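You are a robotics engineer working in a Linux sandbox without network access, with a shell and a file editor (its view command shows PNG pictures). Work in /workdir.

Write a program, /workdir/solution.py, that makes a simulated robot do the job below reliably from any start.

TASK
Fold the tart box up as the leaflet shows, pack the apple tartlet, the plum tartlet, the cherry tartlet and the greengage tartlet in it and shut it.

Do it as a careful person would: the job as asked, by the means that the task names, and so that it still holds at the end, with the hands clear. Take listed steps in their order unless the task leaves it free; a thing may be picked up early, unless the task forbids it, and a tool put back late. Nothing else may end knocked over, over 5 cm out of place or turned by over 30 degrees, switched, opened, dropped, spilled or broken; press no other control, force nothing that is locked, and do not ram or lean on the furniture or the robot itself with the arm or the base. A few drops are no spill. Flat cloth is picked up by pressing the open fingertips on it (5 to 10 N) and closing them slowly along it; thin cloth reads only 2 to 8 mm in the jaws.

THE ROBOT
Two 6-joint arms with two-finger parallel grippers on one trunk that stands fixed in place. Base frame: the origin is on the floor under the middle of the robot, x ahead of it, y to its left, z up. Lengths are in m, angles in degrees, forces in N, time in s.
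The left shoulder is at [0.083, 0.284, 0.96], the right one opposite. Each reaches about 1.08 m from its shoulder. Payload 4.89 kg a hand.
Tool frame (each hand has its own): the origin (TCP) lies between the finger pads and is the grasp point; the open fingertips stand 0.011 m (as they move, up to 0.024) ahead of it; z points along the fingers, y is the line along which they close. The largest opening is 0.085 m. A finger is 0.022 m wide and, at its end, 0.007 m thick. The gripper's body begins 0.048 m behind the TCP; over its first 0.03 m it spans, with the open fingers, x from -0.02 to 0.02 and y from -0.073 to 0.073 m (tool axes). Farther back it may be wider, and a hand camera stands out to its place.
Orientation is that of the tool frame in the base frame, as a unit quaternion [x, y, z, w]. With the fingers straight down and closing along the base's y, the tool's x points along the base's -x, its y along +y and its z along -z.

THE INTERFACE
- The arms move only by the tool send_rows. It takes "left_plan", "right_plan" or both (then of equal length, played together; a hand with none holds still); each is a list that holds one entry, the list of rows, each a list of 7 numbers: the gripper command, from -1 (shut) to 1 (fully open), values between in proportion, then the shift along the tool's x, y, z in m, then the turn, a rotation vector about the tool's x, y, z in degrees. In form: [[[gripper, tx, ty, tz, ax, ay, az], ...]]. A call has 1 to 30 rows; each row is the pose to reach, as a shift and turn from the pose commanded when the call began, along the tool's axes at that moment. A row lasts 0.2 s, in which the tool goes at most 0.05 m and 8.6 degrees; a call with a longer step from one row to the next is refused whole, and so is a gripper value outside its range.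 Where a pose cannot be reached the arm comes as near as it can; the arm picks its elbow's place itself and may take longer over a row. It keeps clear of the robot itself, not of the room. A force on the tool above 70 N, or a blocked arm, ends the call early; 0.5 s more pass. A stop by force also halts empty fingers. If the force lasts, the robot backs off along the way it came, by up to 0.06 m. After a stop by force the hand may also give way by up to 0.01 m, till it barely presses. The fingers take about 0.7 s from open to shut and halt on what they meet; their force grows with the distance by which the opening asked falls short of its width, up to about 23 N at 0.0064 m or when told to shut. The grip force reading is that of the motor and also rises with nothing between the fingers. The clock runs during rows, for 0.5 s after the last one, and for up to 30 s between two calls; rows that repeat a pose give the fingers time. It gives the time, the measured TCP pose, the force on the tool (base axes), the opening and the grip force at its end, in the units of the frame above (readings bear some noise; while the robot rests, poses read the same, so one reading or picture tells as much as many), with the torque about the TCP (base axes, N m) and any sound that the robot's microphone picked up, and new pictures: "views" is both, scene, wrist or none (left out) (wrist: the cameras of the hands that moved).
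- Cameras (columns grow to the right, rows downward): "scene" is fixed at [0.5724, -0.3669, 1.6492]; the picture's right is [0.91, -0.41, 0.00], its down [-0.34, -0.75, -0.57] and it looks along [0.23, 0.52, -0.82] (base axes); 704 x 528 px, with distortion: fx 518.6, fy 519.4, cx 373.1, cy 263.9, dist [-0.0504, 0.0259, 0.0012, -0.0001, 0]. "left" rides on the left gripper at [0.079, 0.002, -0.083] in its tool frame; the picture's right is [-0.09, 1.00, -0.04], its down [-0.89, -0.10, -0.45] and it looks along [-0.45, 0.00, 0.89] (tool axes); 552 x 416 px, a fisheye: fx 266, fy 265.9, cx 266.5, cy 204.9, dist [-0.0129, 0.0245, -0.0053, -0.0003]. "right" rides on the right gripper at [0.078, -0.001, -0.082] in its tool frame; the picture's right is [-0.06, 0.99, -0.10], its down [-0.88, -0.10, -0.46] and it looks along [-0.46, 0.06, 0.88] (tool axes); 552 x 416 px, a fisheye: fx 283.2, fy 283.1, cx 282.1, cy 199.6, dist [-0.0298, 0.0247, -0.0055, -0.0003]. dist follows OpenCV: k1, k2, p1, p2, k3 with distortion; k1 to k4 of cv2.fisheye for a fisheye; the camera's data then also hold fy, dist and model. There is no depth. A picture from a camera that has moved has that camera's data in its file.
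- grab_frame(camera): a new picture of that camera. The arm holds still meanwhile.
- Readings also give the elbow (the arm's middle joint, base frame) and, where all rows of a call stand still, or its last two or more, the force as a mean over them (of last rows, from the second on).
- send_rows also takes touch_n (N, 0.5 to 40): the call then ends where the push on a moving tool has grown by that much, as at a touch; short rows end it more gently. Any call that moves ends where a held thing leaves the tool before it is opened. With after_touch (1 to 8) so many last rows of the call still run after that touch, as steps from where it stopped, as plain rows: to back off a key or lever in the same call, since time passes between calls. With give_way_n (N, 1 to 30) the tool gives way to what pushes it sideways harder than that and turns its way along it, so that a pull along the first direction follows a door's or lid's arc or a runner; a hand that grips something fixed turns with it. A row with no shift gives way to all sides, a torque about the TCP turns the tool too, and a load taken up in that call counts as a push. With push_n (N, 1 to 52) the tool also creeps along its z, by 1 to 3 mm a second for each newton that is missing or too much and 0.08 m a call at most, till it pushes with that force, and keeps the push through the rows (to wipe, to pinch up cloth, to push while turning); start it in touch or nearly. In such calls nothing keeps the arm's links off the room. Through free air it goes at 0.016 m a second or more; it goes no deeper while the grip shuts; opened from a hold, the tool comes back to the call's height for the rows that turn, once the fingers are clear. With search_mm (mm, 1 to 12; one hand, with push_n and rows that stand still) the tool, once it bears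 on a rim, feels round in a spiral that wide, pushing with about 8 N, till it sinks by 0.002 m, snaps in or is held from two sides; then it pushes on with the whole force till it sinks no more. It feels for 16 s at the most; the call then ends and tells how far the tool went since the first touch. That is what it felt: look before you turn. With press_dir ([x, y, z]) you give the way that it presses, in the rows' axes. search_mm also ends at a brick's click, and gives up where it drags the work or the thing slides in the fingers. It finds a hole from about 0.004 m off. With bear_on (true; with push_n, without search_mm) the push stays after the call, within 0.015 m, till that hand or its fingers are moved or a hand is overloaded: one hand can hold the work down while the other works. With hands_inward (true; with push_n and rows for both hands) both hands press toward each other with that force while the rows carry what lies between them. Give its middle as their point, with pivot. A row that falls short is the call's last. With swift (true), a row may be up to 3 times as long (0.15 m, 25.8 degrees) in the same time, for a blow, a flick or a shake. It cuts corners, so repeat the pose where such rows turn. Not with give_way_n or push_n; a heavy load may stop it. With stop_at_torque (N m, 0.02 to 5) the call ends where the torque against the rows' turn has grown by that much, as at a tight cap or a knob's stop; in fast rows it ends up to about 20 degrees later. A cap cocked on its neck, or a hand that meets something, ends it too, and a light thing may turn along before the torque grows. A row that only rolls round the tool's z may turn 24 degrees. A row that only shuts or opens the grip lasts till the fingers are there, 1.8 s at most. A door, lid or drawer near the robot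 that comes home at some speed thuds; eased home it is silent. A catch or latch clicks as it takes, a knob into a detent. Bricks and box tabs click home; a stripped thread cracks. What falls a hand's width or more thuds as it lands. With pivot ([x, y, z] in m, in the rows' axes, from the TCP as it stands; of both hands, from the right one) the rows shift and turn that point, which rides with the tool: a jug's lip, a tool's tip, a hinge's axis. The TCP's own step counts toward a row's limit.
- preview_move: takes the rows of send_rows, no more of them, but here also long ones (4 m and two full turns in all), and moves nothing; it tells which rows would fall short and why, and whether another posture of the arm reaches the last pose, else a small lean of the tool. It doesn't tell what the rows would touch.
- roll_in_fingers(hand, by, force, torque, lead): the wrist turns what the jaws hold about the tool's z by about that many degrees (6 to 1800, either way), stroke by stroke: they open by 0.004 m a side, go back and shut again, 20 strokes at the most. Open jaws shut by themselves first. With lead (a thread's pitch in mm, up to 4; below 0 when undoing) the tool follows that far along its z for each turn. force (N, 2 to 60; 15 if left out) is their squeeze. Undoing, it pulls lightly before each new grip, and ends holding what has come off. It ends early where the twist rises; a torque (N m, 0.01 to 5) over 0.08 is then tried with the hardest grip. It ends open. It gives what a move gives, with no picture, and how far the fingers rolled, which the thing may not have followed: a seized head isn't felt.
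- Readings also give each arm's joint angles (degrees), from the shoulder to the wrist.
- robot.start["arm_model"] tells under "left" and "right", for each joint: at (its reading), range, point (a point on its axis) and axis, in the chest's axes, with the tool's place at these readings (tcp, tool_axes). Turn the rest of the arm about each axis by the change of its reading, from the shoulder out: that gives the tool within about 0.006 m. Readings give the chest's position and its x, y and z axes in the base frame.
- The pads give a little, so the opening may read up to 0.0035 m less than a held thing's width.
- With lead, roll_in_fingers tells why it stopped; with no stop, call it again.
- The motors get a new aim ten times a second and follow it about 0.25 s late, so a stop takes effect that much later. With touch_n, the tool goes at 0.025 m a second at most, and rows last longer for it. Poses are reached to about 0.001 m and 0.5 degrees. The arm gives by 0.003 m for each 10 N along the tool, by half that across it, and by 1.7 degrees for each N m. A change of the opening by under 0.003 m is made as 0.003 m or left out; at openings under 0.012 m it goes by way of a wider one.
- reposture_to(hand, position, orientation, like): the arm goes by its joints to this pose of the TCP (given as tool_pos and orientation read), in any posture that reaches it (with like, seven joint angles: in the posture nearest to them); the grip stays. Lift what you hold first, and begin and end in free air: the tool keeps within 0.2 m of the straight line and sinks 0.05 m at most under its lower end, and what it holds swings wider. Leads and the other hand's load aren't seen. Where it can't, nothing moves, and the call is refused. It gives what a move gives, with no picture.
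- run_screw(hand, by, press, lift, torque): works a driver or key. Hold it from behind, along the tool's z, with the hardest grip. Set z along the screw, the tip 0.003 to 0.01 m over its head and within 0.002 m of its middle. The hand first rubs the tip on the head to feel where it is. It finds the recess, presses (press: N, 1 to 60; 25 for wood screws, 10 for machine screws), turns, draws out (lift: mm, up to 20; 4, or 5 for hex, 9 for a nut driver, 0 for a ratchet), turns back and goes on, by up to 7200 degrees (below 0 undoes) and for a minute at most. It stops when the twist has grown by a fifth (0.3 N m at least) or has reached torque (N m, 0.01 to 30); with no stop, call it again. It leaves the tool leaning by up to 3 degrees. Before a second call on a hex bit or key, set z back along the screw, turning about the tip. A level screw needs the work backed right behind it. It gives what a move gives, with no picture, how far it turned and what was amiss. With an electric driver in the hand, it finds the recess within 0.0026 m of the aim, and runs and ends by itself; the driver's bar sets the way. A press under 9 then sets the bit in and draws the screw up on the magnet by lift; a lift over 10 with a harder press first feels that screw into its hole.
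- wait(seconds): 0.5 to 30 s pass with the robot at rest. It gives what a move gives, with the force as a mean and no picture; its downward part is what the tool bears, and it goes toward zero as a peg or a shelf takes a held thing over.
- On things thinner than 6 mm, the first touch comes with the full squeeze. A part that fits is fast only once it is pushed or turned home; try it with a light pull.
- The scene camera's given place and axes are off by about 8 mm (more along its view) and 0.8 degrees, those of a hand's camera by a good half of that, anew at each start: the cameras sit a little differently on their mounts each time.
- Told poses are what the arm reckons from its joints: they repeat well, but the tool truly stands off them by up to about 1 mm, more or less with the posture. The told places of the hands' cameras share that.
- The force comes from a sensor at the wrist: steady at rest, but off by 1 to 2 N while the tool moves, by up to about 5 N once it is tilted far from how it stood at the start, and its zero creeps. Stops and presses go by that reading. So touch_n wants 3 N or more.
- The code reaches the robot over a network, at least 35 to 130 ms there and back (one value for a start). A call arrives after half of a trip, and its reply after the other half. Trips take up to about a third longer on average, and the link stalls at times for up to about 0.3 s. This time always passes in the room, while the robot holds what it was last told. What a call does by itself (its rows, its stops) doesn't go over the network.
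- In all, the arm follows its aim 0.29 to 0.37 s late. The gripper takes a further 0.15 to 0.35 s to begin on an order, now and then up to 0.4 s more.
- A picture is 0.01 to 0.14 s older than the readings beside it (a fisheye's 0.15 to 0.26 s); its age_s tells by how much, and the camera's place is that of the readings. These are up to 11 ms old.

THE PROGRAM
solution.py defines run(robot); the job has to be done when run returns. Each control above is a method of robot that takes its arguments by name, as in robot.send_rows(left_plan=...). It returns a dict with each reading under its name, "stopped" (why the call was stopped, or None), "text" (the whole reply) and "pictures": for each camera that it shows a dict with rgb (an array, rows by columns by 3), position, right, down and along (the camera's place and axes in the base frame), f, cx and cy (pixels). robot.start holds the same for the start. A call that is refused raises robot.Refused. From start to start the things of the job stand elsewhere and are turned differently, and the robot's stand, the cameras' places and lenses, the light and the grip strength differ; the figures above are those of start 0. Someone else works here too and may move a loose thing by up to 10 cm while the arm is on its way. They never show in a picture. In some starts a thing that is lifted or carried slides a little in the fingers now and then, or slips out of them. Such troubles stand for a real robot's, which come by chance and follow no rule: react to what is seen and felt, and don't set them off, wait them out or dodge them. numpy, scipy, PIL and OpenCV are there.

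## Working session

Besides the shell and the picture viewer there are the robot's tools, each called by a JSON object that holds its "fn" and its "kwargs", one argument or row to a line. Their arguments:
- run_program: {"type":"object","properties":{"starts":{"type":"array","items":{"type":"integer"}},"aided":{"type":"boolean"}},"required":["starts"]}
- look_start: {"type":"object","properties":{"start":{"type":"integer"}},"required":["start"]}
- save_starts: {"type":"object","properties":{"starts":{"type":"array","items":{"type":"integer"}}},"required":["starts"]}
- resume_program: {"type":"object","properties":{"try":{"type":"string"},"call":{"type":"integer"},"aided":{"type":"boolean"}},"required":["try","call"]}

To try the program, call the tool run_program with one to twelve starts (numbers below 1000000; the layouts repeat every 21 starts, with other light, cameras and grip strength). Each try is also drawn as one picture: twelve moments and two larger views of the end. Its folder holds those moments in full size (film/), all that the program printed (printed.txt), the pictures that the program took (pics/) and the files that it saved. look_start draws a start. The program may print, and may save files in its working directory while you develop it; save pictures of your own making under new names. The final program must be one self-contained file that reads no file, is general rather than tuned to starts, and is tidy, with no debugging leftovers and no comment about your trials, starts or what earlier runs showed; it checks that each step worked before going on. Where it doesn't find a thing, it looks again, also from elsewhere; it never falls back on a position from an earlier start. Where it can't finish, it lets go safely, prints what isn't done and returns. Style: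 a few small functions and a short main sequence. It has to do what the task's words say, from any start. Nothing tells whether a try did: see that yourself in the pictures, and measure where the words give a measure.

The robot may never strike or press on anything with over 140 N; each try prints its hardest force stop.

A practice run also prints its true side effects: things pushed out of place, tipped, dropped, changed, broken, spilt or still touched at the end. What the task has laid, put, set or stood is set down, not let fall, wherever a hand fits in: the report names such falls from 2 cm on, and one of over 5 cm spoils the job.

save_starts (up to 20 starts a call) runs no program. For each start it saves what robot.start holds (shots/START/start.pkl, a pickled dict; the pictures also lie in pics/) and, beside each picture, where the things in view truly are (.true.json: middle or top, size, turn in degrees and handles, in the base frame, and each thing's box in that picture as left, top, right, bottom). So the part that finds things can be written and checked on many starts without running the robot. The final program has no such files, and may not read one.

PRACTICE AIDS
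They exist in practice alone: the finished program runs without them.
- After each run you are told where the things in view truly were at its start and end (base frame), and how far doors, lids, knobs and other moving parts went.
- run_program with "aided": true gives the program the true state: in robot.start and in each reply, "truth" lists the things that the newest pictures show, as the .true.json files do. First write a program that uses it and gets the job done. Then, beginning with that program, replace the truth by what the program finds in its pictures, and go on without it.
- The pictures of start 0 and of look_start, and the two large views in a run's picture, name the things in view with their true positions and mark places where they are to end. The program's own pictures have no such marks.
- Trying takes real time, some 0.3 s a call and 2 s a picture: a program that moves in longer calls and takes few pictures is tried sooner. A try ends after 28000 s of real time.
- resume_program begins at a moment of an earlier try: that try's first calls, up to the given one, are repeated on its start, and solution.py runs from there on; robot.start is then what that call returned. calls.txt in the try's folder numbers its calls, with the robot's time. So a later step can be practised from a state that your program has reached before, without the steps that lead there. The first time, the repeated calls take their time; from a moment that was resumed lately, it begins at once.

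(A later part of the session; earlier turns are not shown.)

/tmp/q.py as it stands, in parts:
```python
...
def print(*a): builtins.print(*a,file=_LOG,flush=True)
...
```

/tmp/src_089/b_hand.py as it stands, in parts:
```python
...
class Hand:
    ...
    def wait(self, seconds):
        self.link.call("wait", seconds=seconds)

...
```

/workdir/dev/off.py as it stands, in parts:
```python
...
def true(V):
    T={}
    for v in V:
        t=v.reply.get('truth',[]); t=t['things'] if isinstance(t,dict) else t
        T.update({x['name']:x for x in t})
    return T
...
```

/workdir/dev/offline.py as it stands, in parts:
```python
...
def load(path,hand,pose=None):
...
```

{"fn": "resume_program", "kwargs": {
  "try": "089_start116",
  "call": 368
}}

```text
start 116: the program ran to its end; ended at 985 s after 4 calls; force stops 0; side effects: plum tartlet is still touched; picture: runs/094_start116/film.png
truly, at the start (base frame, m): tart box middle [0.791, 0.231, 0.734], turned 173.0 degrees; apple tartlet middle [0.946, -0.165, 0.755], turned -161.0 degrees; tart box inside top [0.791, 0.229, 0.736], turned 173.0 degrees; plum tartlet middle [1.063, -0.243, 0.755], turned 142.0 degrees; cherry tartlet middle [1.013, -0.141, 0.755], turned -121.0 degrees; greengage tartlet middle [1.0, -0.286, 0.755], turned 115.0 degrees; tart box right side middle [0.687, 0.243, 0.734], turned to -0.0 degrees (shut 90.0, open 0.0); tart box right back ear middle [0.674, 0.134, 0.734], turned to 0.0 degrees (shut 90.0, open 0.0); tart box right front ear middle [0.7, 0.352, 0.734], turned to -0.0 degrees (shut 90.0, open 0.0); tart box back wall middle [0.778, 0.122, 0.734], turned to -0.0 degrees (shut 90.0, open 0.0); tart box right lid wing middle [0.672, 0.026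, 0.734], turned to 0.0 degrees (shut 90.0, open 0.0); tart box front wall middle [0.804, 0.34, 0.734], turned to -0.0 degrees (shut 90.0, open 0.0); tart box lid middle [0.766, 0.018, 0.734], turned to 0.0 degrees (shut 90.0, open 0.0); tart box wall top middle [0.807, 0.368, 0.734], turned to -0.0 degrees (shut 90.0, open 0.0); tart box left side middle [0.895, 0.218, 0.734], turned to -0.0 degrees (shut 90.0, open 0.0); tart box inner wall middle [0.811, 0.397, 0.734], turned to 0.0 degrees (shut 90.0, open 0.0)
truly, at the end (base frame, m): tart box middle [0.745, 0.007, 0.734], turned 1.0 degrees; apple tartlet middle [0.713, 0.04, 0.745], turned -86.0 degrees; tart box inside top [0.745, 0.009, 0.736], turned 1.0 degrees; plum tartlet middle [1.063, -0.244, 0.755], turned 142.0 degrees; cherry tartlet middle [0.774, 0.039, 0.745], turned -122.0 degrees; greengage tartlet middle [0.715, -0.023, 0.745], turned -71.0 degrees; pastry board middle [1.005, -0.223, 0.739], turned -154.0 degrees; tart box lid flap middle [0.739, 0.264, 0.868], turned to 67.8 degrees (shut 90.0, open 0.0); tart box lid middle [0.74, 0.201, 0.804], turned to -0.4 degrees (shut 90.0, open 0.0); tart box right lid wing middle [0.816, 0.195, 0.823], turned to 88.6 degrees (shut 90.0, open 0.0); tart box left lid wing middle [0.666, 0.191, 0.823], turned to 88.8 degrees (shut 90.0, open 0.0); tart box right front ear middle [0.797, -0.072, 0.76], turned to 89.6 degrees (shut 90.0, open 0.0); tart box right side middle [0.824, 0.009, 0.76], turned to 89.7 degrees (shut 90.0, open 0.0); tart box front wall middle [0.747, -0.077, 0.76], turned to 89.5 degrees (shut 90.0, open 0.0); tart box wall top middle [0.747, -0.074, 0.785], turned to 92.5 degrees (shut 90.0, open 0.0); tart box inner wall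 middle [0.747, -0.07, 0.76], turned to 86.7 degrees (shut 90.0, open 0.0)
truly, parts that move: tart box right side turns from 90 (shut) to 0 (open) degrees: -0 at the start, -0 to 145 on the way, 89.7 at the end; tart box right back ear turns from 90 (shut) to 0 (open) degrees: 0 at the start, -24.3 to 147 on the way, 85.3 at the end; tart box right front ear turns from 90 (shut) to 0 (open) degrees: -0 at the start, -24.3 to 144.8 on the way, 89.6 at the end; tart box back wall turns from 90 (shut) to 0 (open) degrees: -0 at the start, -3 to 90.5 on the way, 33 at the end; tart box right lid wing turns from 90 (shut) to 0 (open) degrees: 0 at the start, 0 to 151.2 on the way, 88.6 at the end; tart box front wall turns from 90 (shut) to 0 (open) degrees: -0 at the start, -0 to 90.5 on the way, 89.5 at the end; tart box lid turns from 90 (shut) to 0 (open) degrees: 0 at the start, -3.9 to 0.9 on the way, -0.4 at the end; tart box wall top turns from 90 (shut) to 0 (open) degrees: -0 at the start, -0 to 93.9 on the way, 92.5 at the end
{'t': 980.3, 'right_tool_pos': [1.0578, -0.2456, 0.7705], 'right_orientation': [0.962, 0.152, 0.223, -0.036], 'right_wrist_force': [0.2, 0.7, 1.5], 'right_mean force': [0.09, 0.78, 1.45], 'right_ft_torque': [-0.18, 0.07, -0.04], 'right_opening': 0.0496, 'right_gripper_force': 0.7, 'right_joint angles': [0.5, 82.5, 0.0, 17.9, 125.4, 82.3, 164.3], 'right_elbow': [0.481, -0.4101, 1.016]}
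0.0496 0.4
0.0496 0.3
0.0496 0.4
0.0496 0.2
```

```bash
cd /workdir && python - <<'EOF'
import json,glob
for s in (116,88):
    for f in glob.glob(f'shots/{s}/pics/*.true.json'):
        d=json.load(open(f))
        things=d if isinstance(d,list) else d.get('things',d)
        for t in things:
            if 'tartlet' in str(t): print(s,f[-22:],t if not isinstance(things,dict) else (t,things[t]))
EOF
cat $(ls -d runs/093*)/printed.txt
```

```text
116 cs/000_scene.true.json {'name': 'apple tartlet', 'centre': [0.946, -0.165, 0.755], 'size': [0.051, 0.051, 0.02], 'yaw': -161.0, 'tilt': 0, 'foot_top_z': [0.745, 0.765], 'box': [403, 200, 425, 219]}
116 cs/000_scene.true.json {'name': 'plum tartlet', 'centre': [1.063, -0.243, 0.755], 'size': [0.051, 0.051, 0.02], 'yaw': 142.0, 'tilt': 0, 'foot_top_z': [0.745, 0.765], 'box': [382, 166, 402, 183]}
116 cs/000_scene.true.json {'name': 'cherry tartlet', 'centre': [1.013, -0.141, 0.755], 'size': [0.051, 0.051, 0.02], 'yaw': -121.0, 'tilt': 0, 'foot_top_z': [0.745, 0.765], 'box': [374, 194, 395, 212]}
116 cs/000_scene.true.json {'name': 'greengage tartlet', 'centre': [1.0, -0.286, 0.755], 'size': [0.051, 0.051, 0.02], 'yaw': 115.0, 'tilt': 0, 'foot_top_z': [0.745, 0.765], 'box': [412, 168, 432, 185]}
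116 cs/000_right.true.json {'name': 'apple tartlet', 'centre': [0.946, -0.165, 0.755], 'size': [0.051, 0.051, 0.02], 'yaw': -161.0, 'tilt': 0, 'foot_top_z': [0.745, 0.765], 'box': [317, 301, 343, 322]}
116 cs/000_right.true.json {'name': 'plum tartlet', 'centre': [1.063, -0.243, 0.755], 'size': [0.051, 0.051, 0.02], 'yaw': 142.0, 'tilt': 0, 'foot_top_z': [0.745, 0.765], 'box': [278, 334, 301, 350]}
116 cs/000_right.true.json {'name': 'cherry tartlet', 'centre': [1.013, -0.141, 0.755], 'size': [0.051, 0.051, 0.02], 'yaw': -121.0, 'tilt': 0, 'foot_top_z': [0.745, 0.765], 'box': [324, 319, 348, 339]}
116 cs/000_right.true.json {'name': 'greengage tartlet', 'centre': [1.0, -0.286, 0.755], 'size': [0.051, 0.051, 0.02], 'yaw': 115.0, 'tilt': 0, 'foot_top_z': [0.745, 0.765], 'box': [258, 318, 282, 336]}
116 ics/000_left.true.json {'name': 'apple tartlet', 'centre': [0.946, -0.165, 0.755], 'size': [0.051, 0.051, 0.02], 'yaw': -161.0, 'tilt': 0, 'foot_top_z': [0.745, 0.765], 'box': [91, 329, 118, 354]}
116 ics/000_left.true.json {'name': 'plum tartlet', 'centre': [1.063, -0.243, 0.755], 'size': [0.051, 0.051, 0.02], 'yaw': 142.0, 'tilt': 0, 'foot_top_z': [0.745, 0.765], 'box': [87, 361, 111, 382]}
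116 ics/000_left.true.json {'name': 'cherry tartlet', 'centre': [1.013, -0.141, 0.755], 'size': [0.051, 0.051, 0.02], 'yaw': -121.0, 'tilt': 0, 'foot_top_z': [0.745, 0.765], 'box': [112, 351, 138, 374]}
116 ics/000_left.true.json {'name': 'greengage tartlet', 'centre': [1.0, -0.286, 0.755], 'size': [0.051, 0.051, 0.02], 'yaw': 115.0, 'tilt': 0, 'foot_top_z': [0.745, 0.765], 'box': [62, 342, 86, 365]}
88 cs/000_scene.true.json {'name': 'apple tartlet', 'centre': [0.901, -0.302, 0.754], 'size': [0.05, 0.05, 0.02], 'yaw': -109.0, 'tilt': 0, 'foot_top_z': [0.744, 0.764], 'box': [421, 212, 442, 229]}
88 cs/000_scene.true.json {'name': 'plum tartlet', 'centre': [0.857, -0.192, 0.754], 'size': [0.05, 0.05, 0.02], 'yaw': -71.0, 'tilt': 0, 'foot_top_z': [0.744, 0.764], 'box': [412, 239, 434, 257]}
88 cs/000_scene.true.json {'name': 'cherry tartlet', 'centre': [0.774, -0.299, 0.754], 'size': [0.05, 0.05, 0.02], 'yaw': 151.0, 'tilt': 0, 'foot_top_z': [0.744, 0.764], 'box': [467, 229, 488, 247]}
88 cs/000_scene.true.json {'name': 'greengage tartlet', 'centre': [0.766, -0.233, 0.754], 'size': [0.05, 0.05, 0.02], 'yaw': -67.0, 'tilt': 0, 'foot_top_z': [0.744, 0.764], 'box': [457, 243, 480, 262]}
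88 cs/000_right.true.json {'name': 'apple tartlet', 'centre': [0.901, -0.302, 0.754], 'size': [0.05, 0.05, 0.02], 'yaw': -109.0, 'tilt': 0, 'foot_top_z': [0.744, 0.764], 'box': [256, 319, 282, 340]}
88 cs/000_right.true.json {'name': 'plum tartlet', 'centre': [0.857, -0.192, 0.754], 'size': [0.05, 0.05, 0.02], 'yaw': -71.0, 'tilt': 0, 'foot_top_z': [0.744, 0.764], 'box': [314, 301, 339, 325]}
88 cs/000_right.true.json {'name': 'cherry tartlet', 'centre': [0.774, -0.299, 0.754], 'size': [0.05, 0.05, 0.02], 'yaw': 151.0, 'tilt': 0, 'foot_top_z': [0.744, 0.764], 'box': [257, 271, 288, 298]}
88 cs/000_right.true.json {'name': 'greengage tartlet', 'centre': [0.766, -0.233, 0.754], 'size': [0.05, 0.05, 0.02], 'yaw': -67.0, 'tilt': 0, 'foot_top_z': [0.744, 0.764], 'box': [298, 265, 329, 293]}
88 ics/000_left.true.json {'name': 'apple tartlet', 'centre': [0.901, -0.302, 0.754], 'size': [0.05, 0.05, 0.02], 'yaw': -109.0, 'tilt': 0, 'foot_top_z': [0.744, 0.764], 'box': [107, 302, 130, 324]}
88 ics/000_left.true.json {'name': 'plum tartlet', 'centre': [0.857, -0.192, 0.754], 'size': [0.05, 0.05, 0.02], 'yaw': -71.0, 'tilt': 0, 'foot_top_z': [0.744, 0.764]}
88 ics/000_left.true.json {'name': 'cherry tartlet', 'centre': [0.774, -0.299, 0.754], 'size': [0.05, 0.05, 0.02], 'yaw': 151.0, 'tilt': 0, 'foot_top_z': [0.744, 0.764], 'box': [87, 260, 109, 284]}
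88 ics/000_left.true.json {'name': 'greengage tartlet', 'centre': [0.766, -0.233, 0.754], 'size': [0.05, 0.05, 0.02], 'yaw': -67.0, 'tilt': 0, 'foot_top_z': [0.744, 0.764], 'box': [108, 257, 132, 281]}
ls: cannot access 'runs/093*': No such file or directory
cat: /printed.txt: No such file or directory
```

```bash
cd /workdir && cat > solution.py <<'EOF'
def run(robot):
    g = 46 / 42.5 - 1
    r = robot.send_rows(right_plan=[[[49 / 42.5 - 1, 0, 0, 0, 0, 0, 0]]], views="wrist")
    r = robot.send_rows(right_plan=[[[g, 0, 0, 0, 0, 0, 0]] * 5], views="wrist")
    print(r["stopped"], r["t"], r["right_opening"], r["right_gripper_force"], r["right_wrist_force"], r["right_tool_pos"])
    print([l for l in r["text"].split("\n") if "sound" in l or "heard" in l])
    for _ in range(3):
        r = robot.wait(seconds=0.5)
        print(r["right_opening"], r["right_gripper_force"], r["right_wrist_force"])
EOF
```

```text
(no output)
```

{"fn": "resume_program", "kwargs": {
  "try": "089_start116",
  "call": 368
}}

```text
start 116: the program ran to its end; ended at 986 s after 5 calls; force stops 0; side effects: plum tartlet broken; plum tartlet is still touched; picture: runs/095_start116/film.png
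truly, at the start (base frame, m): tart box middle [0.791, 0.231, 0.734], turned 173.0 degrees; apple tartlet middle [0.946, -0.165, 0.755], turned -161.0 degrees; tart box inside top [0.791, 0.229, 0.736], turned 173.0 degrees; plum tartlet middle [1.063, -0.243, 0.755], turned 142.0 degrees; cherry tartlet middle [1.013, -0.141, 0.755], turned -121.0 degrees; greengage tartlet middle [1.0, -0.286, 0.755], turned 115.0 degrees; tart box right side middle [0.687, 0.243, 0.734], turned to -0.0 degrees (shut 90.0, open 0.0); tart box right back ear middle [0.674, 0.134, 0.734], turned to 0.0 degrees (shut 90.0, open 0.0); tart box right front ear middle [0.7, 0.352, 0.734], turned to -0.0 degrees (shut 90.0, open 0.0); tart box back wall middle [0.778, 0.122, 0.734], turned to -0.0 degrees (shut 90.0, open 0.0); tart box right lid wing middle [0.672, 0.026, 0.734], turned to 0.0 degrees (shut 90.0, open 0.0); tart box front wall middle [0.804, 0.34, 0.734], turned to -0.0 degrees (shut 90.0, open 0.0); tart box lid middle [0.766, 0.018, 0.734], turned to 0.0 degrees (shut 90.0, open 0.0); tart box wall top middle [0.807, 0.368, 0.734], turned to -0.0 degrees (shut 90.0, open 0.0); tart box left side middle [0.895, 0.218, 0.734], turned to -0.0 degrees (shut 90.0, open 0.0); tart box inner wall middle [0.811, 0.397, 0.734], turned to 0.0 degrees (shut 90.0, open 0.0)
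truly, at the end (base frame, m): tart box middle [0.745, 0.007, 0.734], turned 1.0 degrees; apple tartlet middle [0.713, 0.04, 0.745], turned -86.0 degrees; tart box inside top [0.745, 0.009, 0.736], turned 1.0 degrees; plum tartlet middle [1.064, -0.244, 0.755], turned 142.0 degrees; cherry tartlet middle [0.774, 0.039, 0.745], turned -122.0 degrees; greengage tartlet middle [0.715, -0.023, 0.745], turned -71.0 degrees; pastry board middle [1.005, -0.223, 0.739], turned -154.0 degrees; tart box lid flap middle [0.739, 0.264, 0.868], turned to 67.8 degrees (shut 90.0, open 0.0); tart box lid middle [0.74, 0.201, 0.804], turned to -0.4 degrees (shut 90.0, open 0.0); tart box right lid wing middle [0.816, 0.195, 0.823], turned to 88.6 degrees (shut 90.0, open 0.0); tart box left lid wing middle [0.666, 0.191, 0.823], turned to 88.8 degrees (shut 90.0, open 0.0); tart box right front ear middle [0.797, -0.072, 0.76], turned to 89.6 degrees (shut 90.0, open 0.0); tart box right side middle [0.824, 0.009, 0.76], turned to 89.7 degrees (shut 90.0, open 0.0); tart box front wall middle [0.747, -0.077, 0.76], turned to 89.5 degrees (shut 90.0, open 0.0); tart box wall top middle [0.747, -0.074, 0.785], turned to 92.5 degrees (shut 90.0, open 0.0); tart box inner wall middle [0.747, -0.07, 0.76], turned to 86.7 degrees (shut 90.0, open 0.0)
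truly, parts that move: tart box right side turns from 90 (shut) to 0 (open) degrees: -0 at the start, -0 to 89.7 on the way, 89.7 at the end; tart box right back ear turns from 90 (shut) to 0 (open) degrees: 0 at the start, 0 to 0 on the way, 0 at the end; tart box right front ear turns from 90 (shut) to 0 (open) degrees: -0 at the start, -0 to 89.6 on the way, 89.6 at the end; tart box back wall turns from 90 (shut) to 0 (open) degrees: -0 at the start, -0 to -0 on the way, -0 at the end; tart box right lid wing turns from 90 (shut) to 0 (open) degrees: 0 at the start, 0 to 88.6 on the way, 88.6 at the end; tart box front wall turns from 90 (shut) to 0 (open) degrees: -0 at the start, -0 to 89.5 on the way, 89.5 at the end; tart box lid turns from 90 (shut) to 0 (open) degrees: 0 at the start, -0.4 to 0 on the way, -0.4 at the end; tart box wall top turns from 90 (shut) to 0 (open) degrees: -0 at the start, -0 to 92.5 on the way, 92.5 at the end
stopped in row 5 (right hand): the held thing left the tool; the commanded pose is now the measured one 983.0 0.0464 0.0 [0.4, 1.1, 1.4] [1.0577, -0.2455, 0.7707]
[]
0.0464 0.3 [0.5, 0.9, 1.4]
0.0464 0.1 [0.4, 0.9, 1.2]
0.0464 0.0 [0.3, 1.0, 1.1]
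```

```bash
cd /workdir && ls runs/095_start116/pics | tail; python - <<'EOF'
from PIL import Image
import glob
fs=sorted(glob.glob('/workdir/runs/095_start116/pics/*_right.png'))[-2:]
ims=[Image.open(f).crop((140,130,440,400)).resize((900,810),Image.LANCZOS) for f in fs]
o=Image.new('RGB',(1800,810))
for i,m in enumerate(ims): o.paste(m,(900*i,0))
o.save('/tmp/a.png')
EOF
grep -h -B1 -A2 "left the tool" runs/08[3578]*/log.txt runs/09*/log.txt | grep -A2 -B1 "row 5\|row 4\|row 3" | grep -B2 -A1 squeeze | cut -c1-140 | head -60
```

```text
417_right.json
417_right.png
418_right.json
418_right.png
#312 783s squeeze 50.5 0.37
#313 785s    > ['stopped in row 5 (right hand): the held thing left the tool; the commanded pose is now the measured one']
#316 788s squeeze 47.5 0.5
#319 793s squeeze 44.5 2.53
--
#313 780s squeeze 50.0 0.03
#314 782s    > ['stopped in row 5 (right hand): the held thing left the tool; the commanded pose is now the measured one']
#317 786s squeeze 47.0 0.2
#320 790s squeeze 44.0 1.47
--
#248 645s squeeze 47.5 0.77
#249 647s    > ['stopped in row 5 (right hand): the held thing left the tool; the commanded pose is now the measured one']
#252 651s squeeze 44.5 1.4
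#252 651s grip [722.8  22.5 743.6 219.    9.3   7.6] [  7.    5.4 247.6 328. ]
--
#228 657s squeeze 50.5 0.13
#229 659s    > ['stopped in row 5 (right hand): the held thing left the tool; the commanded pose is now the measured one']
#232 663s squeeze 47.5 0.23
#235 667s squeeze 44.5 1.23
--
#362 930s squeeze 50.0 0.03
#363 931s    > ['stopped in row 5 (right hand): the held thing left the tool; the commanded pose is now the measured one']
#366 935s squeeze 47.0 0.03
#369 939s squeeze 44.0 1.07
--
#264 726s squeeze 49.0 0.1
#265 728s    > ['stopped in row 5 (right hand): the held thing left the tool; the commanded pose is now the measured one']
#268 731s squeeze 46.0 1.43
#268 731s grip [626.9 147.4 748.2 231.    7.6   9.3] [ 11.5   4.4 224.6 326.8]
--
#331 859s squeeze 50.0 0.13
#332 861s    > ['stopped in row 5 (right hand): the held thing left the tool; the commanded pose is now the measured one']
#335 865s squeeze 47.0 1.63
#335 865s grip [691.8 152.5 748.4 321.  -14.   11.3] [  4.5  11.3 294.5 151.1]
--
#235 619s squeeze 53.0 0.13
#236 621s    > ['stopped in row 5 (right hand): the held thing left the tool; the commanded pose is now the measured one']
#239 625s squeeze 50.0 2.03
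#239 625s grip [684.2  74.9 743.7 225.    8.5   8.5] [ 12.6   3.1 248.4 325.6]
```

View /tmp/a.png

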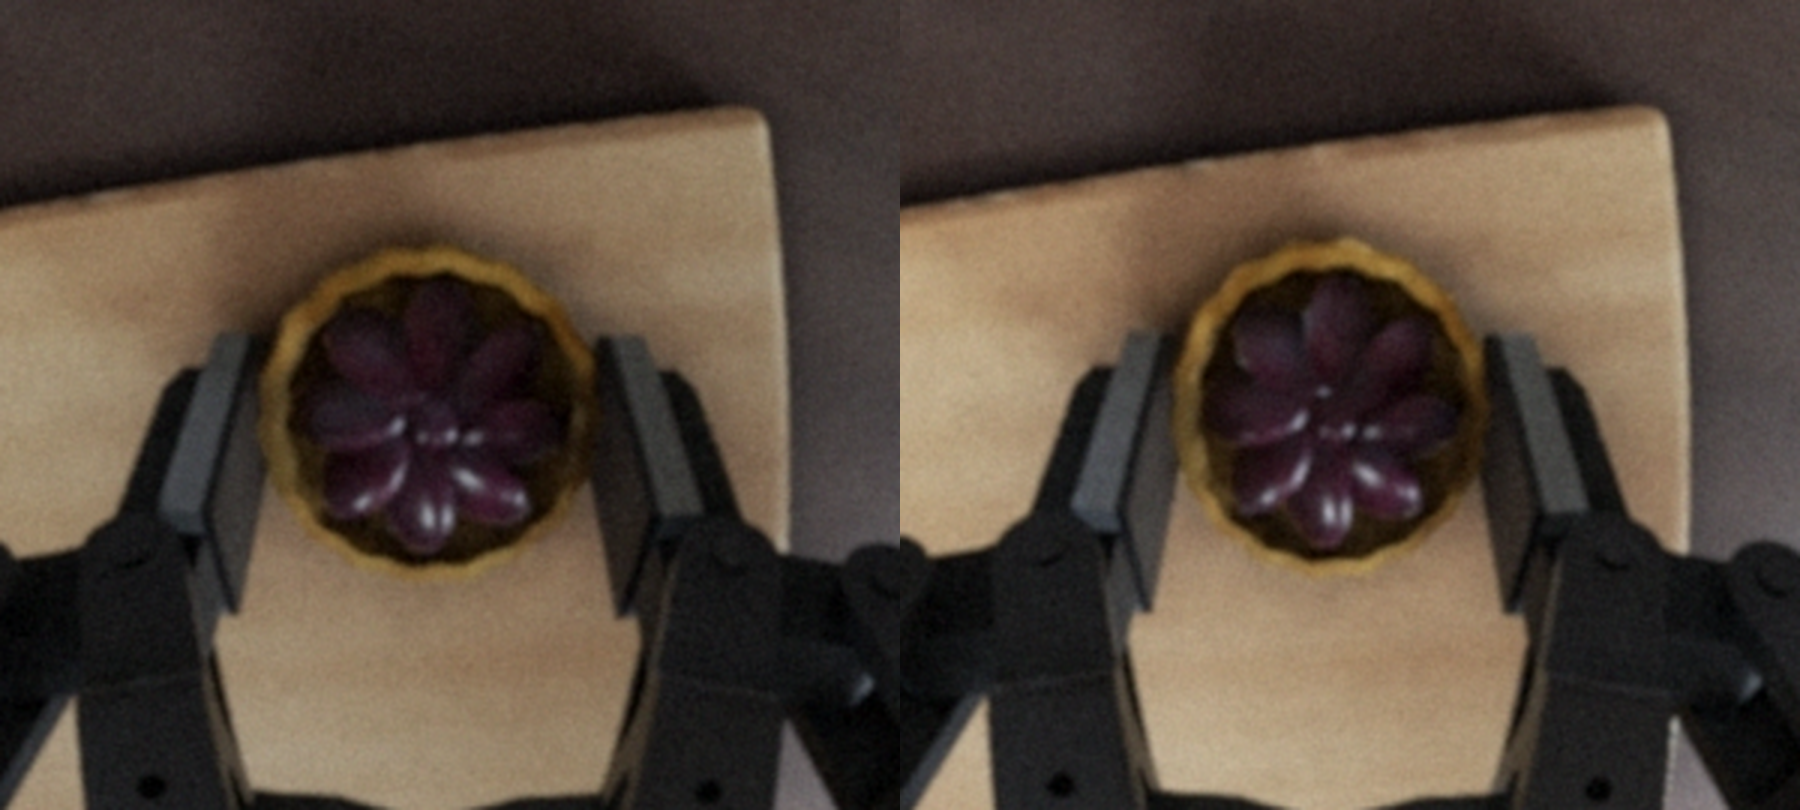

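```bash
cd /workdir && mkdir -p dev/exp && cat > dev/exp/head.py <<'EOF'
import numpy as np
def G(robot, *ws, views=None, waits=2, shift=(0,0,0)):
    kw = dict(views=views) if views else {}
    r = robot.send_rows(right_plan=[[[w / 42.5 - 1, *[s/1000 for s in shift], 0, 0, 0] for w in ws]], **kw)
    fs=[r["right_gripper_force"]]+[robot.wait(seconds=0.5)["right_gripper_force"] for _ in range(waits)]
    print(ws[0],ws[-1],len(ws), r["t"], r["right_opening"], fs, r["right_wrist_force"], (r["stopped"] or "")[:60])
    return r
EOF
cat dev/exp/head.py > solution.py; cat >> solution.py <<'EOF'
def run(robot):
    G(robot, *[58]*3, views="wrist")
    for w in (57, 56, 55, 54, 53):
        G(robot, *[w]*3, waits=0)
    G(robot, *[58]*3, waits=0)
    G(robot, *[55]*3, waits=0)
    r=G(robot, 46, waits=6)
    print(r["text"])
    G(robot, 46, views="wrist")
    G(robot, *[58]*5, views="wrist")
EOF
```

```text
(no output)
```

{"fn": "resume_program", "kwargs": {
  "try": "089_start116",
  "call": 368
}}

```text
start 116: the program ran to its end; ended at 1010 s after 23 calls; force stops 0; side effects: the hand isn't clear of plum tartlet; picture: runs/096_start116/film.png
truly, at the start (base frame, m): tart box middle [0.791, 0.231, 0.734], turned 173.0 degrees; apple tartlet middle [0.946, -0.165, 0.755], turned -161.0 degrees; tart box inside top [0.791, 0.229, 0.736], turned 173.0 degrees; plum tartlet middle [1.063, -0.243, 0.755], turned 142.0 degrees; cherry tartlet middle [1.013, -0.141, 0.755], turned -121.0 degrees; greengage tartlet middle [1.0, -0.286, 0.755], turned 115.0 degrees; tart box right side middle [0.687, 0.243, 0.734], turned to -0.0 degrees (shut 90.0, open 0.0); tart box right back ear middle [0.674, 0.134, 0.734], turned to 0.0 degrees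 (shut 90.0, open 0.0); tart box right front ear middle [0.7, 0.352, 0.734], turned to -0.0 degrees (shut 90.0, open 0.0); tart box back wall middle [0.778, 0.122, 0.734], turned to -0.0 degrees (shut 90.0, open 0.0); tart box right lid wing middle [0.672, 0.026, 0.734], turned to 0.0 degrees (shut 90.0, open 0.0); tart box front wall middle [0.804, 0.34, 0.734], turned to -0.0 degrees (shut 90.0, open 0.0); tart box lid middle [0.766, 0.018, 0.734], turned to 0.0 degrees (shut 90.0, open 0.0); tart box wall top middle [0.807, 0.368, 0.734], turned to -0.0 degrees (shut 90.0, open 0.0); tart box left side middle [0.895, 0.218, 0.734], turned to -0.0 degrees (shut 90.0, open 0.0); tart box inner wall middle [0.811, 0.397, 0.734], turned to 0.0 degrees (shut 90.0, open 0.0)
truly, at the end (base frame, m): tart box middle [0.745, 0.007, 0.734], turned 1.0 degrees; apple tartlet middle [0.713, 0.04, 0.745], turned -86.0 degrees; tart box inside top [0.745, 0.009, 0.736], turned 1.0 degrees; plum tartlet middle [1.063, -0.244, 0.755], turned 142.0 degrees; cherry tartlet middle [0.774, 0.039, 0.745], turned -122.0 degrees; greengage tartlet middle [0.715, -0.023, 0.745], turned -71.0 degrees; pastry board middle [1.005, -0.223, 0.739], turned -154.0 degrees; tart box lid flap middle [0.739, 0.264, 0.868], turned to 67.8 degrees (shut 90.0, open 0.0); tart box lid middle [0.74, 0.201, 0.804], turned to -0.4 degrees (shut 90.0, open 0.0); tart box right lid wing middle [0.816, 0.195, 0.823], turned to 88.6 degrees (shut 90.0, open 0.0); tart box left lid wing middle [0.666, 0.191, 0.823], turned to 88.8 degrees (shut 90.0, open 0.0); tart box right front ear middle [0.797, -0.072, 0.76], turned to 89.6 degrees (shut 90.0, open 0.0); tart box right side middle [0.824, 0.009,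 0.76], turned to 89.7 degrees (shut 90.0, open 0.0); tart box front wall middle [0.747, -0.077, 0.76], turned to 89.5 degrees (shut 90.0, open 0.0); tart box wall top middle [0.747, -0.074, 0.785], turned to 92.5 degrees (shut 90.0, open 0.0); tart box inner wall middle [0.747, -0.07, 0.76], turned to 86.7 degrees (shut 90.0, open 0.0)
truly, parts that move: tart box right side turns from 90 (shut) to 0 (open) degrees: -0 at the start, -0 to 89.7 on the way, 89.7 at the end; tart box right back ear turns from 90 (shut) to 0 (open) degrees: 0 at the start, 0 to 0 on the way, 0 at the end; tart box right front ear turns from 90 (shut) to 0 (open) degrees: -0 at the start, -0 to 89.6 on the way, 89.6 at the end; tart box back wall turns from 90 (shut) to 0 (open) degrees: -0 at the start, -0 to -0 on the way, -0 at the end; tart box right lid wing turns from 90 (shut) to 0 (open) degrees: 0 at the start, 0 to 88.6 on the way, 88.6 at the end; tart box front wall turns from 90 (shut) to 0 (open) degrees: -0 at the start, -0 to 89.5 on the way, 89.5 at the end; tart box lid turns from 90 (shut) to 0 (open) degrees: 0 at the start, -0.4 to 0 on the way, -0.4 at the end; tart box wall top turns from 90 (shut) to 0 (open) degrees: -0 at the start, -0 to 92.5 on the way, 92.5 at the end
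58 58 3 982.1 0.0589 [0.1, 0.0, 0.2] [0.0, 0.9, 1.3] 
57 57 3 985.7 0.0582 [0.1] [0.1, 0.9, 1.2] 
56 56 3 987.1 0.0557 [0.1] [0.0, 0.6, 1.2] 
55 55 3 988.4 0.0557 [0.2] [0.0, 0.8, 1.3] 
54 54 3 989.8 0.0557 [0.2] [-0.1, 0.9, 1.4] 
53 53 3 991.2 0.0528 [0.0] [0.2, 0.6, 1.1] 
58 58 3 992.8 0.0576 [0.1] [0.1, 0.7, 1.3] 
55 55 3 994.1 0.0547 [0.4] [0.1, 0.7, 1.1] 
46 46 1 995.5 0.0461 [1.3, 1.9, 1.2, 1.2, 1.7, 1.5, 1.6] [0.0, 0.9, 2.7] 
t: 995.5
left_tool_pos: [0.7372, 0.442, 0.8919]
left_orientation: [-0.013, 0.966, -0.26, 0.002]
left_wrist_force: [-2.0, 0.8, -0.7]
left_mean force: [-1.84, 0.63, -0.75]
left_ft_torque: [-0.18, -0.24, 0.15]
left_opening: 0.0
left_gripper_force: 75.5
left_joint angles: [-23.2, 33.8, 0.0, 85.4, 107.0, 62.3, -24.7]
left_elbow: [0.28, 0.5069, 1.3131]
right_tool_pos: [1.0577, -0.2456, 0.7714]
right_orientation: [0.962, 0.152, 0.223, -0.036]
right_wrist_force: [0.0, 0.9, 2.7]
right_mean force: [-0.02, 0.74, 2.01]
right_ft_torque: [-0.18, 0.07, -0.06]
right_opening: 0.0461
right_gripper_force: 1.3
right_joint angles: [0.5, 82.4, 0.0, 17.9, 125.4, 82.3, 164.3]
right_elbow: [0.481, -0.4101, 1.016]
right joints allow a turn about the tool's z of: [10.0, -340.0]
chest position: [0.0001, 0.0001, 0.9599]
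chest axes: [[1.0, 0.0, 0.0001], [0.0, 1.0, 0.0], [-0.0001, 0.0, 1.0]]
46 46 1 1003.1 0.0464 [1.4, 1.6, 1.1] [0.3, 0.9, 3.0] 
58 58 5 1007.3 0.0579 [0.1, 0.1, 0.0] [0.1, 1.0, 1.2]
```

```bash
cd /workdir && cat $(ls -d runs/*|tail -1)/printed.txt
```

```text
58 58 3 982.1 0.0589 [0.1, 0.0, 0.2] [0.0, 0.9, 1.3] 
57 57 3 985.7 0.0582 [0.1] [0.1, 0.9, 1.2] 
56 56 3 987.1 0.0557 [0.1] [0.0, 0.6, 1.2] 
55 55 3 988.4 0.0557 [0.2] [0.0, 0.8, 1.3] 
54 54 3 989.8 0.0557 [0.2] [-0.1, 0.9, 1.4] 
53 53 3 991.2 0.0528 [0.0] [0.2, 0.6, 1.1] 
58 58 3 992.8 0.0576 [0.1] [0.1, 0.7, 1.3] 
55 55 3 994.1 0.0547 [0.4] [0.1, 0.7, 1.1] 
46 46 1 995.5 0.0461 [1.3, 1.9, 1.2, 1.2, 1.7, 1.5, 1.6] [0.0, 0.9, 2.7] 
t: 995.5
left_tool_pos: [0.7372, 0.442, 0.8919]
left_orientation: [-0.013, 0.966, -0.26, 0.002]
left_wrist_force: [-2.0, 0.8, -0.7]
left_mean force: [-1.84, 0.63, -0.75]
left_ft_torque: [-0.18, -0.24, 0.15]
left_opening: 0.0
left_gripper_force: 75.5
left_joint angles: [-23.2, 33.8, 0.0, 85.4, 107.0, 62.3, -24.7]
left_elbow: [0.28, 0.5069, 1.3131]
right_tool_pos: [1.0577, -0.2456, 0.7714]
right_orientation: [0.962, 0.152, 0.223, -0.036]
right_wrist_force: [0.0, 0.9, 2.7]
right_mean force: [-0.02, 0.74, 2.01]
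right_ft_torque: [-0.18, 0.07, -0.06]
right_opening: 0.0461
right_gripper_force: 1.3
right_joint angles: [0.5, 82.4, 0.0, 17.9, 125.4, 82.3, 164.3]
right_elbow: [0.481, -0.4101, 1.016]
right joints allow a turn about the tool's z of: [10.0, -340.0]
chest position: [0.0001, 0.0001, 0.9599]
chest axes: [[1.0, 0.0, 0.0001], [0.0, 1.0, 0.0], [-0.0001, 0.0, 1.0]]
46 46 1 1003.1 0.0464 [1.4, 1.6, 1.1] [0.3, 0.9, 3.0] 
58 58 5 1007.3 0.0579 [0.1, 0.1, 0.0] [0.1, 1.0, 1.2] 
```

```bash
cd /workdir && cat > dev/exp/head.py <<'EOF'
import numpy as np
def G(robot, w, n=3, waits=2):
    r = robot.send_rows(right_plan=[[[w / 42.5 - 1, 0, 0, 0, 0, 0, 0]]*n])
    fs=[r["right_gripper_force"]]+[robot.wait(seconds=0.5)["right_gripper_force"] for _ in range(waits)]
    return f"{w}>{r['right_opening']*1000:.1f}:{np.mean(fs):.2f}" + ("!" if r["stopped"] else "")
def S(robot, *ws):
    print(G(robot, ws[0], waits=0), *[G(robot, w, n=5, waits=3) for w in ws[1:]])
EOF
cat dev/exp/head.py > solution.py; cat >> solution.py <<'EOF'
def run(robot):
    for a in (55,56,57,58,60,62,65,70,54,53):
        S(robot, a, 46)
    for a in (55,58,62,70):
        S(robot, a, 44.5)
    S(robot, 58, 46)
    for a in (51,50.5,50,49.5,49,48.5,48,49,49,49):
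        S(robot, a+6, a+3, a, a-3)
    S(robot, 58, 46)
EOF
```

```text
(no output)
```

{"fn": "resume_program", "kwargs": {
  "try": "089_start116",
  "call": 368
}}

```text
start 116: the program ran to its end; ended at 1265 s after 210 calls; force stops 0; side effects: plum tartlet is still touched; picture: runs/097_start116/film.png
truly, at the start (base frame, m): tart box middle [0.791, 0.231, 0.734], turned 173.0 degrees; apple tartlet middle [0.946, -0.165, 0.755], turned -161.0 degrees; tart box inside top [0.791, 0.229, 0.736], turned 173.0 degrees; plum tartlet middle [1.063, -0.243, 0.755], turned 142.0 degrees; cherry tartlet middle [1.013, -0.141, 0.755], turned -121.0 degrees; greengage tartlet middle [1.0, -0.286, 0.755], turned 115.0 degrees; tart box right side middle [0.687, 0.243, 0.734], turned to -0.0 degrees (shut 90.0, open 0.0); tart box right back ear middle [0.674, 0.134, 0.734], turned to 0.0 degrees (shut 90.0, open 0.0); tart box right front ear middle [0.7, 0.352, 0.734], turned to -0.0 degrees (shut 90.0, open 0.0); tart box back wall middle [0.778, 0.122, 0.734], turned to -0.0 degrees (shut 90.0, open 0.0); tart box right lid wing middle [0.672, 0.026, 0.734], turned to 0.0 degrees (shut 90.0, open 0.0); tart box front wall middle [0.804, 0.34, 0.734], turned to -0.0 degrees (shut 90.0, open 0.0); tart box lid middle [0.766, 0.018, 0.734], turned to 0.0 degrees (shut 90.0, open 0.0); tart box wall top middle [0.807, 0.368, 0.734], turned to -0.0 degrees (shut 90.0, open 0.0); tart box left side middle [0.895, 0.218, 0.734], turned to -0.0 degrees (shut 90.0, open 0.0); tart box inner wall middle [0.811, 0.397, 0.734], turned to 0.0 degrees (shut 90.0, open 0.0)
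truly, at the end (base frame, m): tart box middle [0.745, 0.007, 0.734], turned 1.0 degrees; apple tartlet middle [0.713, 0.04, 0.745], turned -86.0 degrees; tart box inside top [0.745, 0.009, 0.736], turned 1.0 degrees; plum tartlet middle [1.067, -0.242, 0.755], turned 142.0 degrees; cherry tartlet middle [0.774, 0.039, 0.745], turned -122.0 degrees; greengage tartlet middle [0.715, -0.023, 0.745], turned -71.0 degrees; pastry board middle [1.005, -0.223, 0.739], turned -154.0 degrees; tart box lid flap middle [0.739, 0.264, 0.868], turned to 67.8 degrees (shut 90.0, open 0.0); tart box lid middle [0.74, 0.201, 0.804], turned to -0.4 degrees (shut 90.0, open 0.0); tart box right lid wing middle [0.816, 0.195, 0.823], turned to 88.6 degrees (shut 90.0, open 0.0); tart box left lid wing middle [0.666, 0.191, 0.823], turned to 88.8 degrees (shut 90.0, open 0.0); tart box right front ear middle [0.797, -0.072, 0.76], turned to 89.6 degrees (shut 90.0, open 0.0); tart box right side middle [0.824, 0.009, 0.76], turned to 89.7 degrees (shut 90.0, open 0.0); tart box front wall middle [0.747, -0.077, 0.76], turned to 89.5 degrees (shut 90.0, open 0.0); tart box wall top middle [0.747, -0.074, 0.785], turned to 92.5 degrees (shut 90.0, open 0.0); tart box inner wall middle [0.747, -0.07, 0.76], turned to 86.7 degrees (shut 90.0, open 0.0)
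truly, parts that move: tart box right side turns from 90 (shut) to 0 (open) degrees: -0 at the start, -0 to 89.7 on the way, 89.7 at the end; tart box right back ear turns from 90 (shut) to 0 (open) degrees: 0 at the start, 0 to 0 on the way, 0 at the end; tart box right front ear turns from 90 (shut) to 0 (open) degrees: -0 at the start, -0 to 89.6 on the way, 89.6 at the end; tart box back wall turns from 90 (shut) to 0 (open) degrees: -0 at the start, -0 to -0 on the way, -0 at the end; tart box right lid wing turns from 90 (shut) to 0 (open) degrees: 0 at the start, 0 to 88.6 on the way, 88.6 at the end; tart box front wall turns from 90 (shut) to 0 (open) degrees: -0 at the start, -0 to 89.5 on the way, 89.5 at the end; tart box lid turns from 90 (shut) to 0 (open) degrees: 0 at the start, -0.4 to 0 on the way, -0.4 at the end; tart box wall top turns from 90 (shut) to 0 (open) degrees: -0 at the start, -0 to 92.5 on the way, 92.5 at the end
55>55.7:0.00 46>46.1:1.42
56>56.0:0.10 46>46.4:1.50
57>57.0:0.10 46>46.4:1.58
58>57.9:0.10 46>46.7:1.17
60>60.5:0.10 46>46.7:0.30!
62>62.1:0.10 46>46.1:0.40
65>65.3:0.20 46>46.4:0.52
70>70.1:0.00 46>46.4:0.60
54>54.1:0.20 46>46.4:0.17
53>53.1:0.00 46>46.4:0.35
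55>55.0:0.00 44.5>44.2:1.35
58>58.9:0.20 44.5>44.8:0.75
62>61.4:0.10 44.5>44.8:0.97
70>70.7:0.00 44.5>45.1:0.48
58>57.9:0.50 46>46.1:0.45
57>57.0:0.10 54>54.1:0.08 51>50.9:0.30 48>48.0:0.07
56.5>57.0:0.00 53.5>54.1:0.08 50.5>50.9:0.15 47.5>48.0:0.10
56>56.0:0.10 53>52.8:0.07 50>49.9:0.20 47>47.4:0.30
55.5>56.0:0.20 52.5>52.8:0.05 49.5>49.9:0.12 46.5>47.4:0.28
55>55.0:0.10 52>51.8:0.05 49>49.3:0.08 46>46.1:0.50
54.5>55.0:0.70 51.5>51.8:0.17 48.5>49.3:0.25 45.5>43.5:1.05
54>54.4:0.20 51>51.5:0.17 48>48.3:0.15 45>44.2:1.10
55>54.7:0.10 52>51.5:0.15 49>48.6:0.12 46>46.1:0.38
55>54.7:0.00 52>51.8:0.08 49>48.6:0.10 46>46.1:0.15
55>54.7:0.10 52>51.8:0.10 49>48.6:0.05 46>46.1:0.40
58>57.9:0.00 46>46.1:0.30
```

```bash
cd /workdir && cat dev/exp/head.py > solution.py; cat >> solution.py <<'EOF'
def run(robot):
    rng=np.random.default_rng(1)
    w=46.5; dents=0
    for i in range(60):
        a=round(w+rng.uniform(8,14),1)
        G(robot,a,waits=0)
        s=G(robot,w,n=4,waits=3); print(a,s)
        if float(s.split(':')[1].strip('!'))<0.55:
            dents+=1; w-=2.5
            if dents==2: break
    S(robot,58,w)
EOF
```

```text
(no output)
```

{"fn": "resume_program", "kwargs": {
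  "try": "089_start116",
  "call": 368
}}

```text
start 116: the program ran to its end; ended at 1029 s after 35 calls; force stops 0; side effects: plum tartlet broken; plum tartlet is still touched; picture: runs/098_start116/film.png
truly, at the start (base frame, m): tart box middle [0.791, 0.231, 0.734], turned 173.0 degrees; apple tartlet middle [0.946, -0.165, 0.755], turned -161.0 degrees; tart box inside top [0.791, 0.229, 0.736], turned 173.0 degrees; plum tartlet middle [1.063, -0.243, 0.755], turned 142.0 degrees; cherry tartlet middle [1.013, -0.141, 0.755], turned -121.0 degrees; greengage tartlet middle [1.0, -0.286, 0.755], turned 115.0 degrees; tart box right side middle [0.687, 0.243, 0.734], turned to -0.0 degrees (shut 90.0, open 0.0); tart box right back ear middle [0.674, 0.134, 0.734], turned to 0.0 degrees (shut 90.0, open 0.0); tart box right front ear middle [0.7, 0.352, 0.734], turned to -0.0 degrees (shut 90.0, open 0.0); tart box back wall middle [0.778, 0.122, 0.734], turned to -0.0 degrees (shut 90.0, open 0.0); tart box right lid wing middle [0.672, 0.026, 0.734], turned to 0.0 degrees (shut 90.0, open 0.0); tart box front wall middle [0.804, 0.34, 0.734], turned to -0.0 degrees (shut 90.0, open 0.0); tart box lid middle [0.766, 0.018, 0.734], turned to 0.0 degrees (shut 90.0, open 0.0); tart box wall top middle [0.807, 0.368, 0.734], turned to -0.0 degrees (shut 90.0, open 0.0); tart box left side middle [0.895, 0.218, 0.734], turned to -0.0 degrees (shut 90.0, open 0.0); tart box inner wall middle [0.811, 0.397, 0.734], turned to 0.0 degrees (shut 90.0, open 0.0)
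truly, at the end (base frame, m): tart box middle [0.745, 0.007, 0.734], turned 1.0 degrees; apple tartlet middle [0.713, 0.04, 0.745], turned -86.0 degrees; tart box inside top [0.745, 0.009, 0.736], turned 1.0 degrees; plum tartlet middle [1.066, -0.243, 0.755], turned 142.0 degrees; cherry tartlet middle [0.774, 0.039, 0.745], turned -122.0 degrees; greengage tartlet middle [0.715, -0.023, 0.745], turned -71.0 degrees; pastry board middle [1.005, -0.223, 0.739], turned -154.0 degrees; tart box lid flap middle [0.739, 0.264, 0.868], turned to 67.8 degrees (shut 90.0, open 0.0); tart box lid middle [0.74, 0.201, 0.804], turned to -0.4 degrees (shut 90.0, open 0.0); tart box right lid wing middle [0.816, 0.195, 0.823], turned to 88.6 degrees (shut 90.0, open 0.0); tart box left lid wing middle [0.666, 0.191, 0.823], turned to 88.8 degrees (shut 90.0, open 0.0); tart box right front ear middle [0.797, -0.072, 0.76], turned to 89.6 degrees (shut 90.0, open 0.0); tart box right side middle [0.824, 0.009, 0.76], turned to 89.7 degrees (shut 90.0, open 0.0); tart box front wall middle [0.747, -0.077, 0.76], turned to 89.5 degrees (shut 90.0, open 0.0); tart box wall top middle [0.747, -0.074, 0.785], turned to 92.5 degrees (shut 90.0, open 0.0); tart box inner wall middle [0.747, -0.07, 0.76], turned to 86.7 degrees (shut 90.0, open 0.0)
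truly, parts that move: tart box right side turns from 90 (shut) to 0 (open) degrees: -0 at the start, -0 to 89.7 on the way, 89.7 at the end; tart box right back ear turns from 90 (shut) to 0 (open) degrees: 0 at the start, 0 to 0 on the way, 0 at the end; tart box right front ear turns from 90 (shut) to 0 (open) degrees: -0 at the start, -0 to 89.6 on the way, 89.6 at the end; tart box back wall turns from 90 (shut) to 0 (open) degrees: -0 at the start, -0 to -0 on the way, -0 at the end; tart box right lid wing turns from 90 (shut) to 0 (open) degrees: 0 at the start, 0 to 88.6 on the way, 88.6 at the end; tart box front wall turns from 90 (shut) to 0 (open) degrees: -0 at the start, -0 to 89.5 on the way, 89.5 at the end; tart box lid turns from 90 (shut) to 0 (open) degrees: 0 at the start, -0.4 to 0 on the way, -0.4 at the end; tart box wall top turns from 90 (shut) to 0 (open) degrees: -0 at the start, -0 to 92.5 on the way, 92.5 at the end
57.6 46.5>47.4:0.95
60.2 46.5>46.4:0.50!
52.9 44.0>43.2:1.82
57.7 44.0>44.5:1.15
53.9 44.0>44.5:1.35
54.5 44.0>44.8:0.25!
58>58.2:0.20 41.5>41.9:0.23!
```

```bash
cd /workdir && cat > dev/grips.py <<'EOF'
import glob,re,sys,json,os
def trueD(s):
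    for f in glob.glob(f'/workdir/shots/{s}/pics/*.true.json'):
        d=json.load(open(f)); d=d if isinstance(d,list) else d['things']
        for t in d:
            if 'tartlet' in t['name']: return t['size'][0]*1000
n=0
for pat in sys.argv[1:]:
  for f in sorted(glob.glob(f'/workdir/runs/{pat}*/log.txt')):
    s=int(f.split('start')[1].split('/')[0]); out=[];cur=[];mark=''
    for l in open(f):
        p=l.split()
        if len(p)<3: continue
        if p[2]=='squeeze': cur.append(f"{float(p[3]):g}:{float(p[4]):.1f}{mark}"); mark=''
        elif 'left the tool' in l and cur: mark='!'
        elif cur: out.append(' '.join(cur[-3:])); cur=[]; mark=''; n+=1
    if out: print(f.split('/')[-2][:3],s,trueD(s),trueD(s%21),' | '.join(out))
print(n)
EOF
python dev/grips.py 08 09
```

```text
080 22 51.0 51.0 52:0.1 49:0.5 46:1.5 | 55:0.0 52:0.1 49:1.6 | 52:0.0 49:0.2 46:2.1 | 52:0.2 49:0.5 46:1.9
080 25 50.0 50.0 49:0.0 46:0.6 43:1.1 | 52:0.1 49:0.3 46:0.9 | 52:0.3 49:0.3 46:0.8! | 49:0.1 46:0.4 43:1.3
080 26 51.0 51.0 52:0.1 49:0.4 46:1.0 | 52:0.1 49:0.5 46:1.3 | 52:0.0 49:0.6 46:1.2 | 52:0.1 49:0.9 46:1.2! | 43:0.1 40:0.0 | 52:0.0 49:0.0 46:1.2 | 52:0.1 49:0.5 46:1.3 | 52:0.0 49:0.7 46:1.5
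080 27 53.0 53.0 55:0.0 52:0.0 49:1.1 | 52:0.0 49:0.8 46:1.6! | 55:0.1 52:0.5 49:0.8 | 52:0.0 49:0.9 46:2.3
080 28 57.0 57.0 55:0.0 52:0.7 49:2.7 | 58:0.0 55:0.3 52:1.4 | 58:0.1 55:0.3 52:1.2 | 58:0.0 55:0.5 52:2.0
080 30 56.0 56.0 58:0.0 55:0.4 52:1.8! | 58:0.0 55:0.1 52:2.0 | 58:0.1 55:0.6 52:1.4! | 58:0.0 55:0.1 52:1.3
080 31 56.0 56.0 55:0.0 52:0.5! 49:2.7 | 55:0.1 52:1.0 49:2.4 | 58:0.1 55:0.2 52:1.3 | 58:0.1 55:0.3 52:1.4
080 32 51.0 51.0 49:0.3 46:0.8 43:1.7 | 55:0.0 52:0.1 49:1.2 | 55:0.0 52:0.1 49:1.1 | 52:0.0 49:0.3 46:1.1 | 52:0.0 49:0.2 46:1.5 | 52:0.1 49:0.4 46:1.0
080 33 55.0 55.0 58:0.0 55:0.1 52:1.6 | 55:0.1 52:0.3 49:2.4 | 58:0.0 55:0.6 52:1.6 | 58:0.1 55:0.0 52:2.3 | 58:0.0 55:0.1 52:2.2 | 58:0.0 55:0.0 52:1.8
080 35 55.0 55.0 58:0.1 55:0.0 52:2.1 | 58:0.0 55:0.0 52:1.6 | 58:0.1 55:0.1 52:2.9 | 55:0.1 52:0.7 49:4.4
080 38 51.0 51.0 52:0.1 49:0.2 46:1.1 | 49:0.4 46:0.6 43:2.2 | 49:0.3 46:0.8 43:1.7 | 49:0.5 46:0.5 43:1.5
080 40 None 51.0 52:0.0 49:0.9 46:0.8! | 52:0.1 49:0.3 46:2.4 | 52:0.0 49:0.9 46:2.6 | 52:0.1 49:0.6! 46:3.5
082 22 51.0 51.0 52:0.1 49:0.3 46:1.6
085 100 None 53.0 54:0.1 51:0.2 48:2.3 | 54:0.1 51:0.4 48:1.6 | 54.5:0.1 51.5:0.0 48.5:1.4 | 50.5:0.4 47.5:0.5! 44.5:2.5 | 54.5:0.0 51.5:0.1 48.5:1.1 | 54:0.1 51:0.1 48:1.7
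085 101 None 51.0 50.5:0.1 47.5:0.7 44.5:1.4 | 50.5:0.2 47.5:0.6 44.5:1.7 | 50.5:0.1 47.5:1.0 44.5:1.0 | 50:0.0 47:0.2! 44:1.5
085 88 50.0 50.0 48.5:0.0 45.5:0.8 42.5:1.9 | 49:0.0 46:0.6 43:2.3 | 48.5:0.2 45.5:0.9 42.5:2.3 | 52:0.1 49:0.1 46:1.4
085 92 None 51.0 53.5:0.1 50.5:0.0 47.5:1.2 | 50.5:0.1 47.5:0.8 44.5:1.4! | 53:0.1 50:0.5 47:1.0 | 53:0.0 50:0.1 47:1.2
085 93 None 56.0 55:0.2 52:0.6 49:2.1 | 55:0.6 52:0.4 49:1.7 | 55:0.5 52:0.6 49:2.0 | 55:0.0 52:1.0 49:1.6
085 94 None 56.0 54.5:0.3 51.5:0.4 48.5:1.4 | 54.5:0.2 51.5:0.7 48.5:1.4 | 57.5:0.1 54.5:0.3 51.5:0.8 | 57:0.1 54:0.4 51:1.0
085 95 None 51.0 50.5:0.1 47.5:0.2! 44.5:1.2 | 50.5:0.4 47.5:0.7 44.5:2.1 | 53.5:0.1 50.5:0.6 47.5:1.2 | 53.5:0.1 50.5:0.2 47.5:1.1 | 50:0.0 47:0.0! 44:1.1
085 96 None 55.0 57:0.2 54:0.5 51:1.6 | 54:0.1 51:0.5 48:1.6 | 54:0.1 51:0.6 48:2.0 | 54:0.1 51:0.2 48:2.2 | 60.5:0.1 57.5:0.6 54.5:0.6 | 51.5:0.1 | 57.5:0.1 54.5:0.5 51.5:1.1
085 97 None 50.0 52.5:0.1 49.5:0.1 46.5:2.0 | 52:0.1 49:0.1 46:1.4! | 52:0.1 49:0.1 46:1.3 | 53:0.1 50:0.1 47:1.6!
085 98 None 55.0 56:0.1 53:0.8 50:2.6 | 56:0.1 53:0.1 50:2.0! | 56:0.1 53:0.6 50:2.0 | 56.5:0.1 53.5:0.1 50.5:1.2
085 99 None 51.0 53:0.1 50:0.0 47:1.1 | 52.5:0.1 49.5:0.5 46.5:2.0 | 53:0.0 50:0.8 47:1.9 | 53:0.0 50:0.1 47:1.8
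090 116 51.0 51.0 49.5:0.1 46.5:0.9 43.5:1.9 | 52.5:0.1 49.5:0.4 46.5:1.2 | 43.5:0.2 | 52:0.3 49:0.2 46:1.6 | 52:0.1 49:0.4 46:1.3 | 52:0.2 49:0.5 46:1.7 | 52:0.0 49:0.5 46:1.4
114
```

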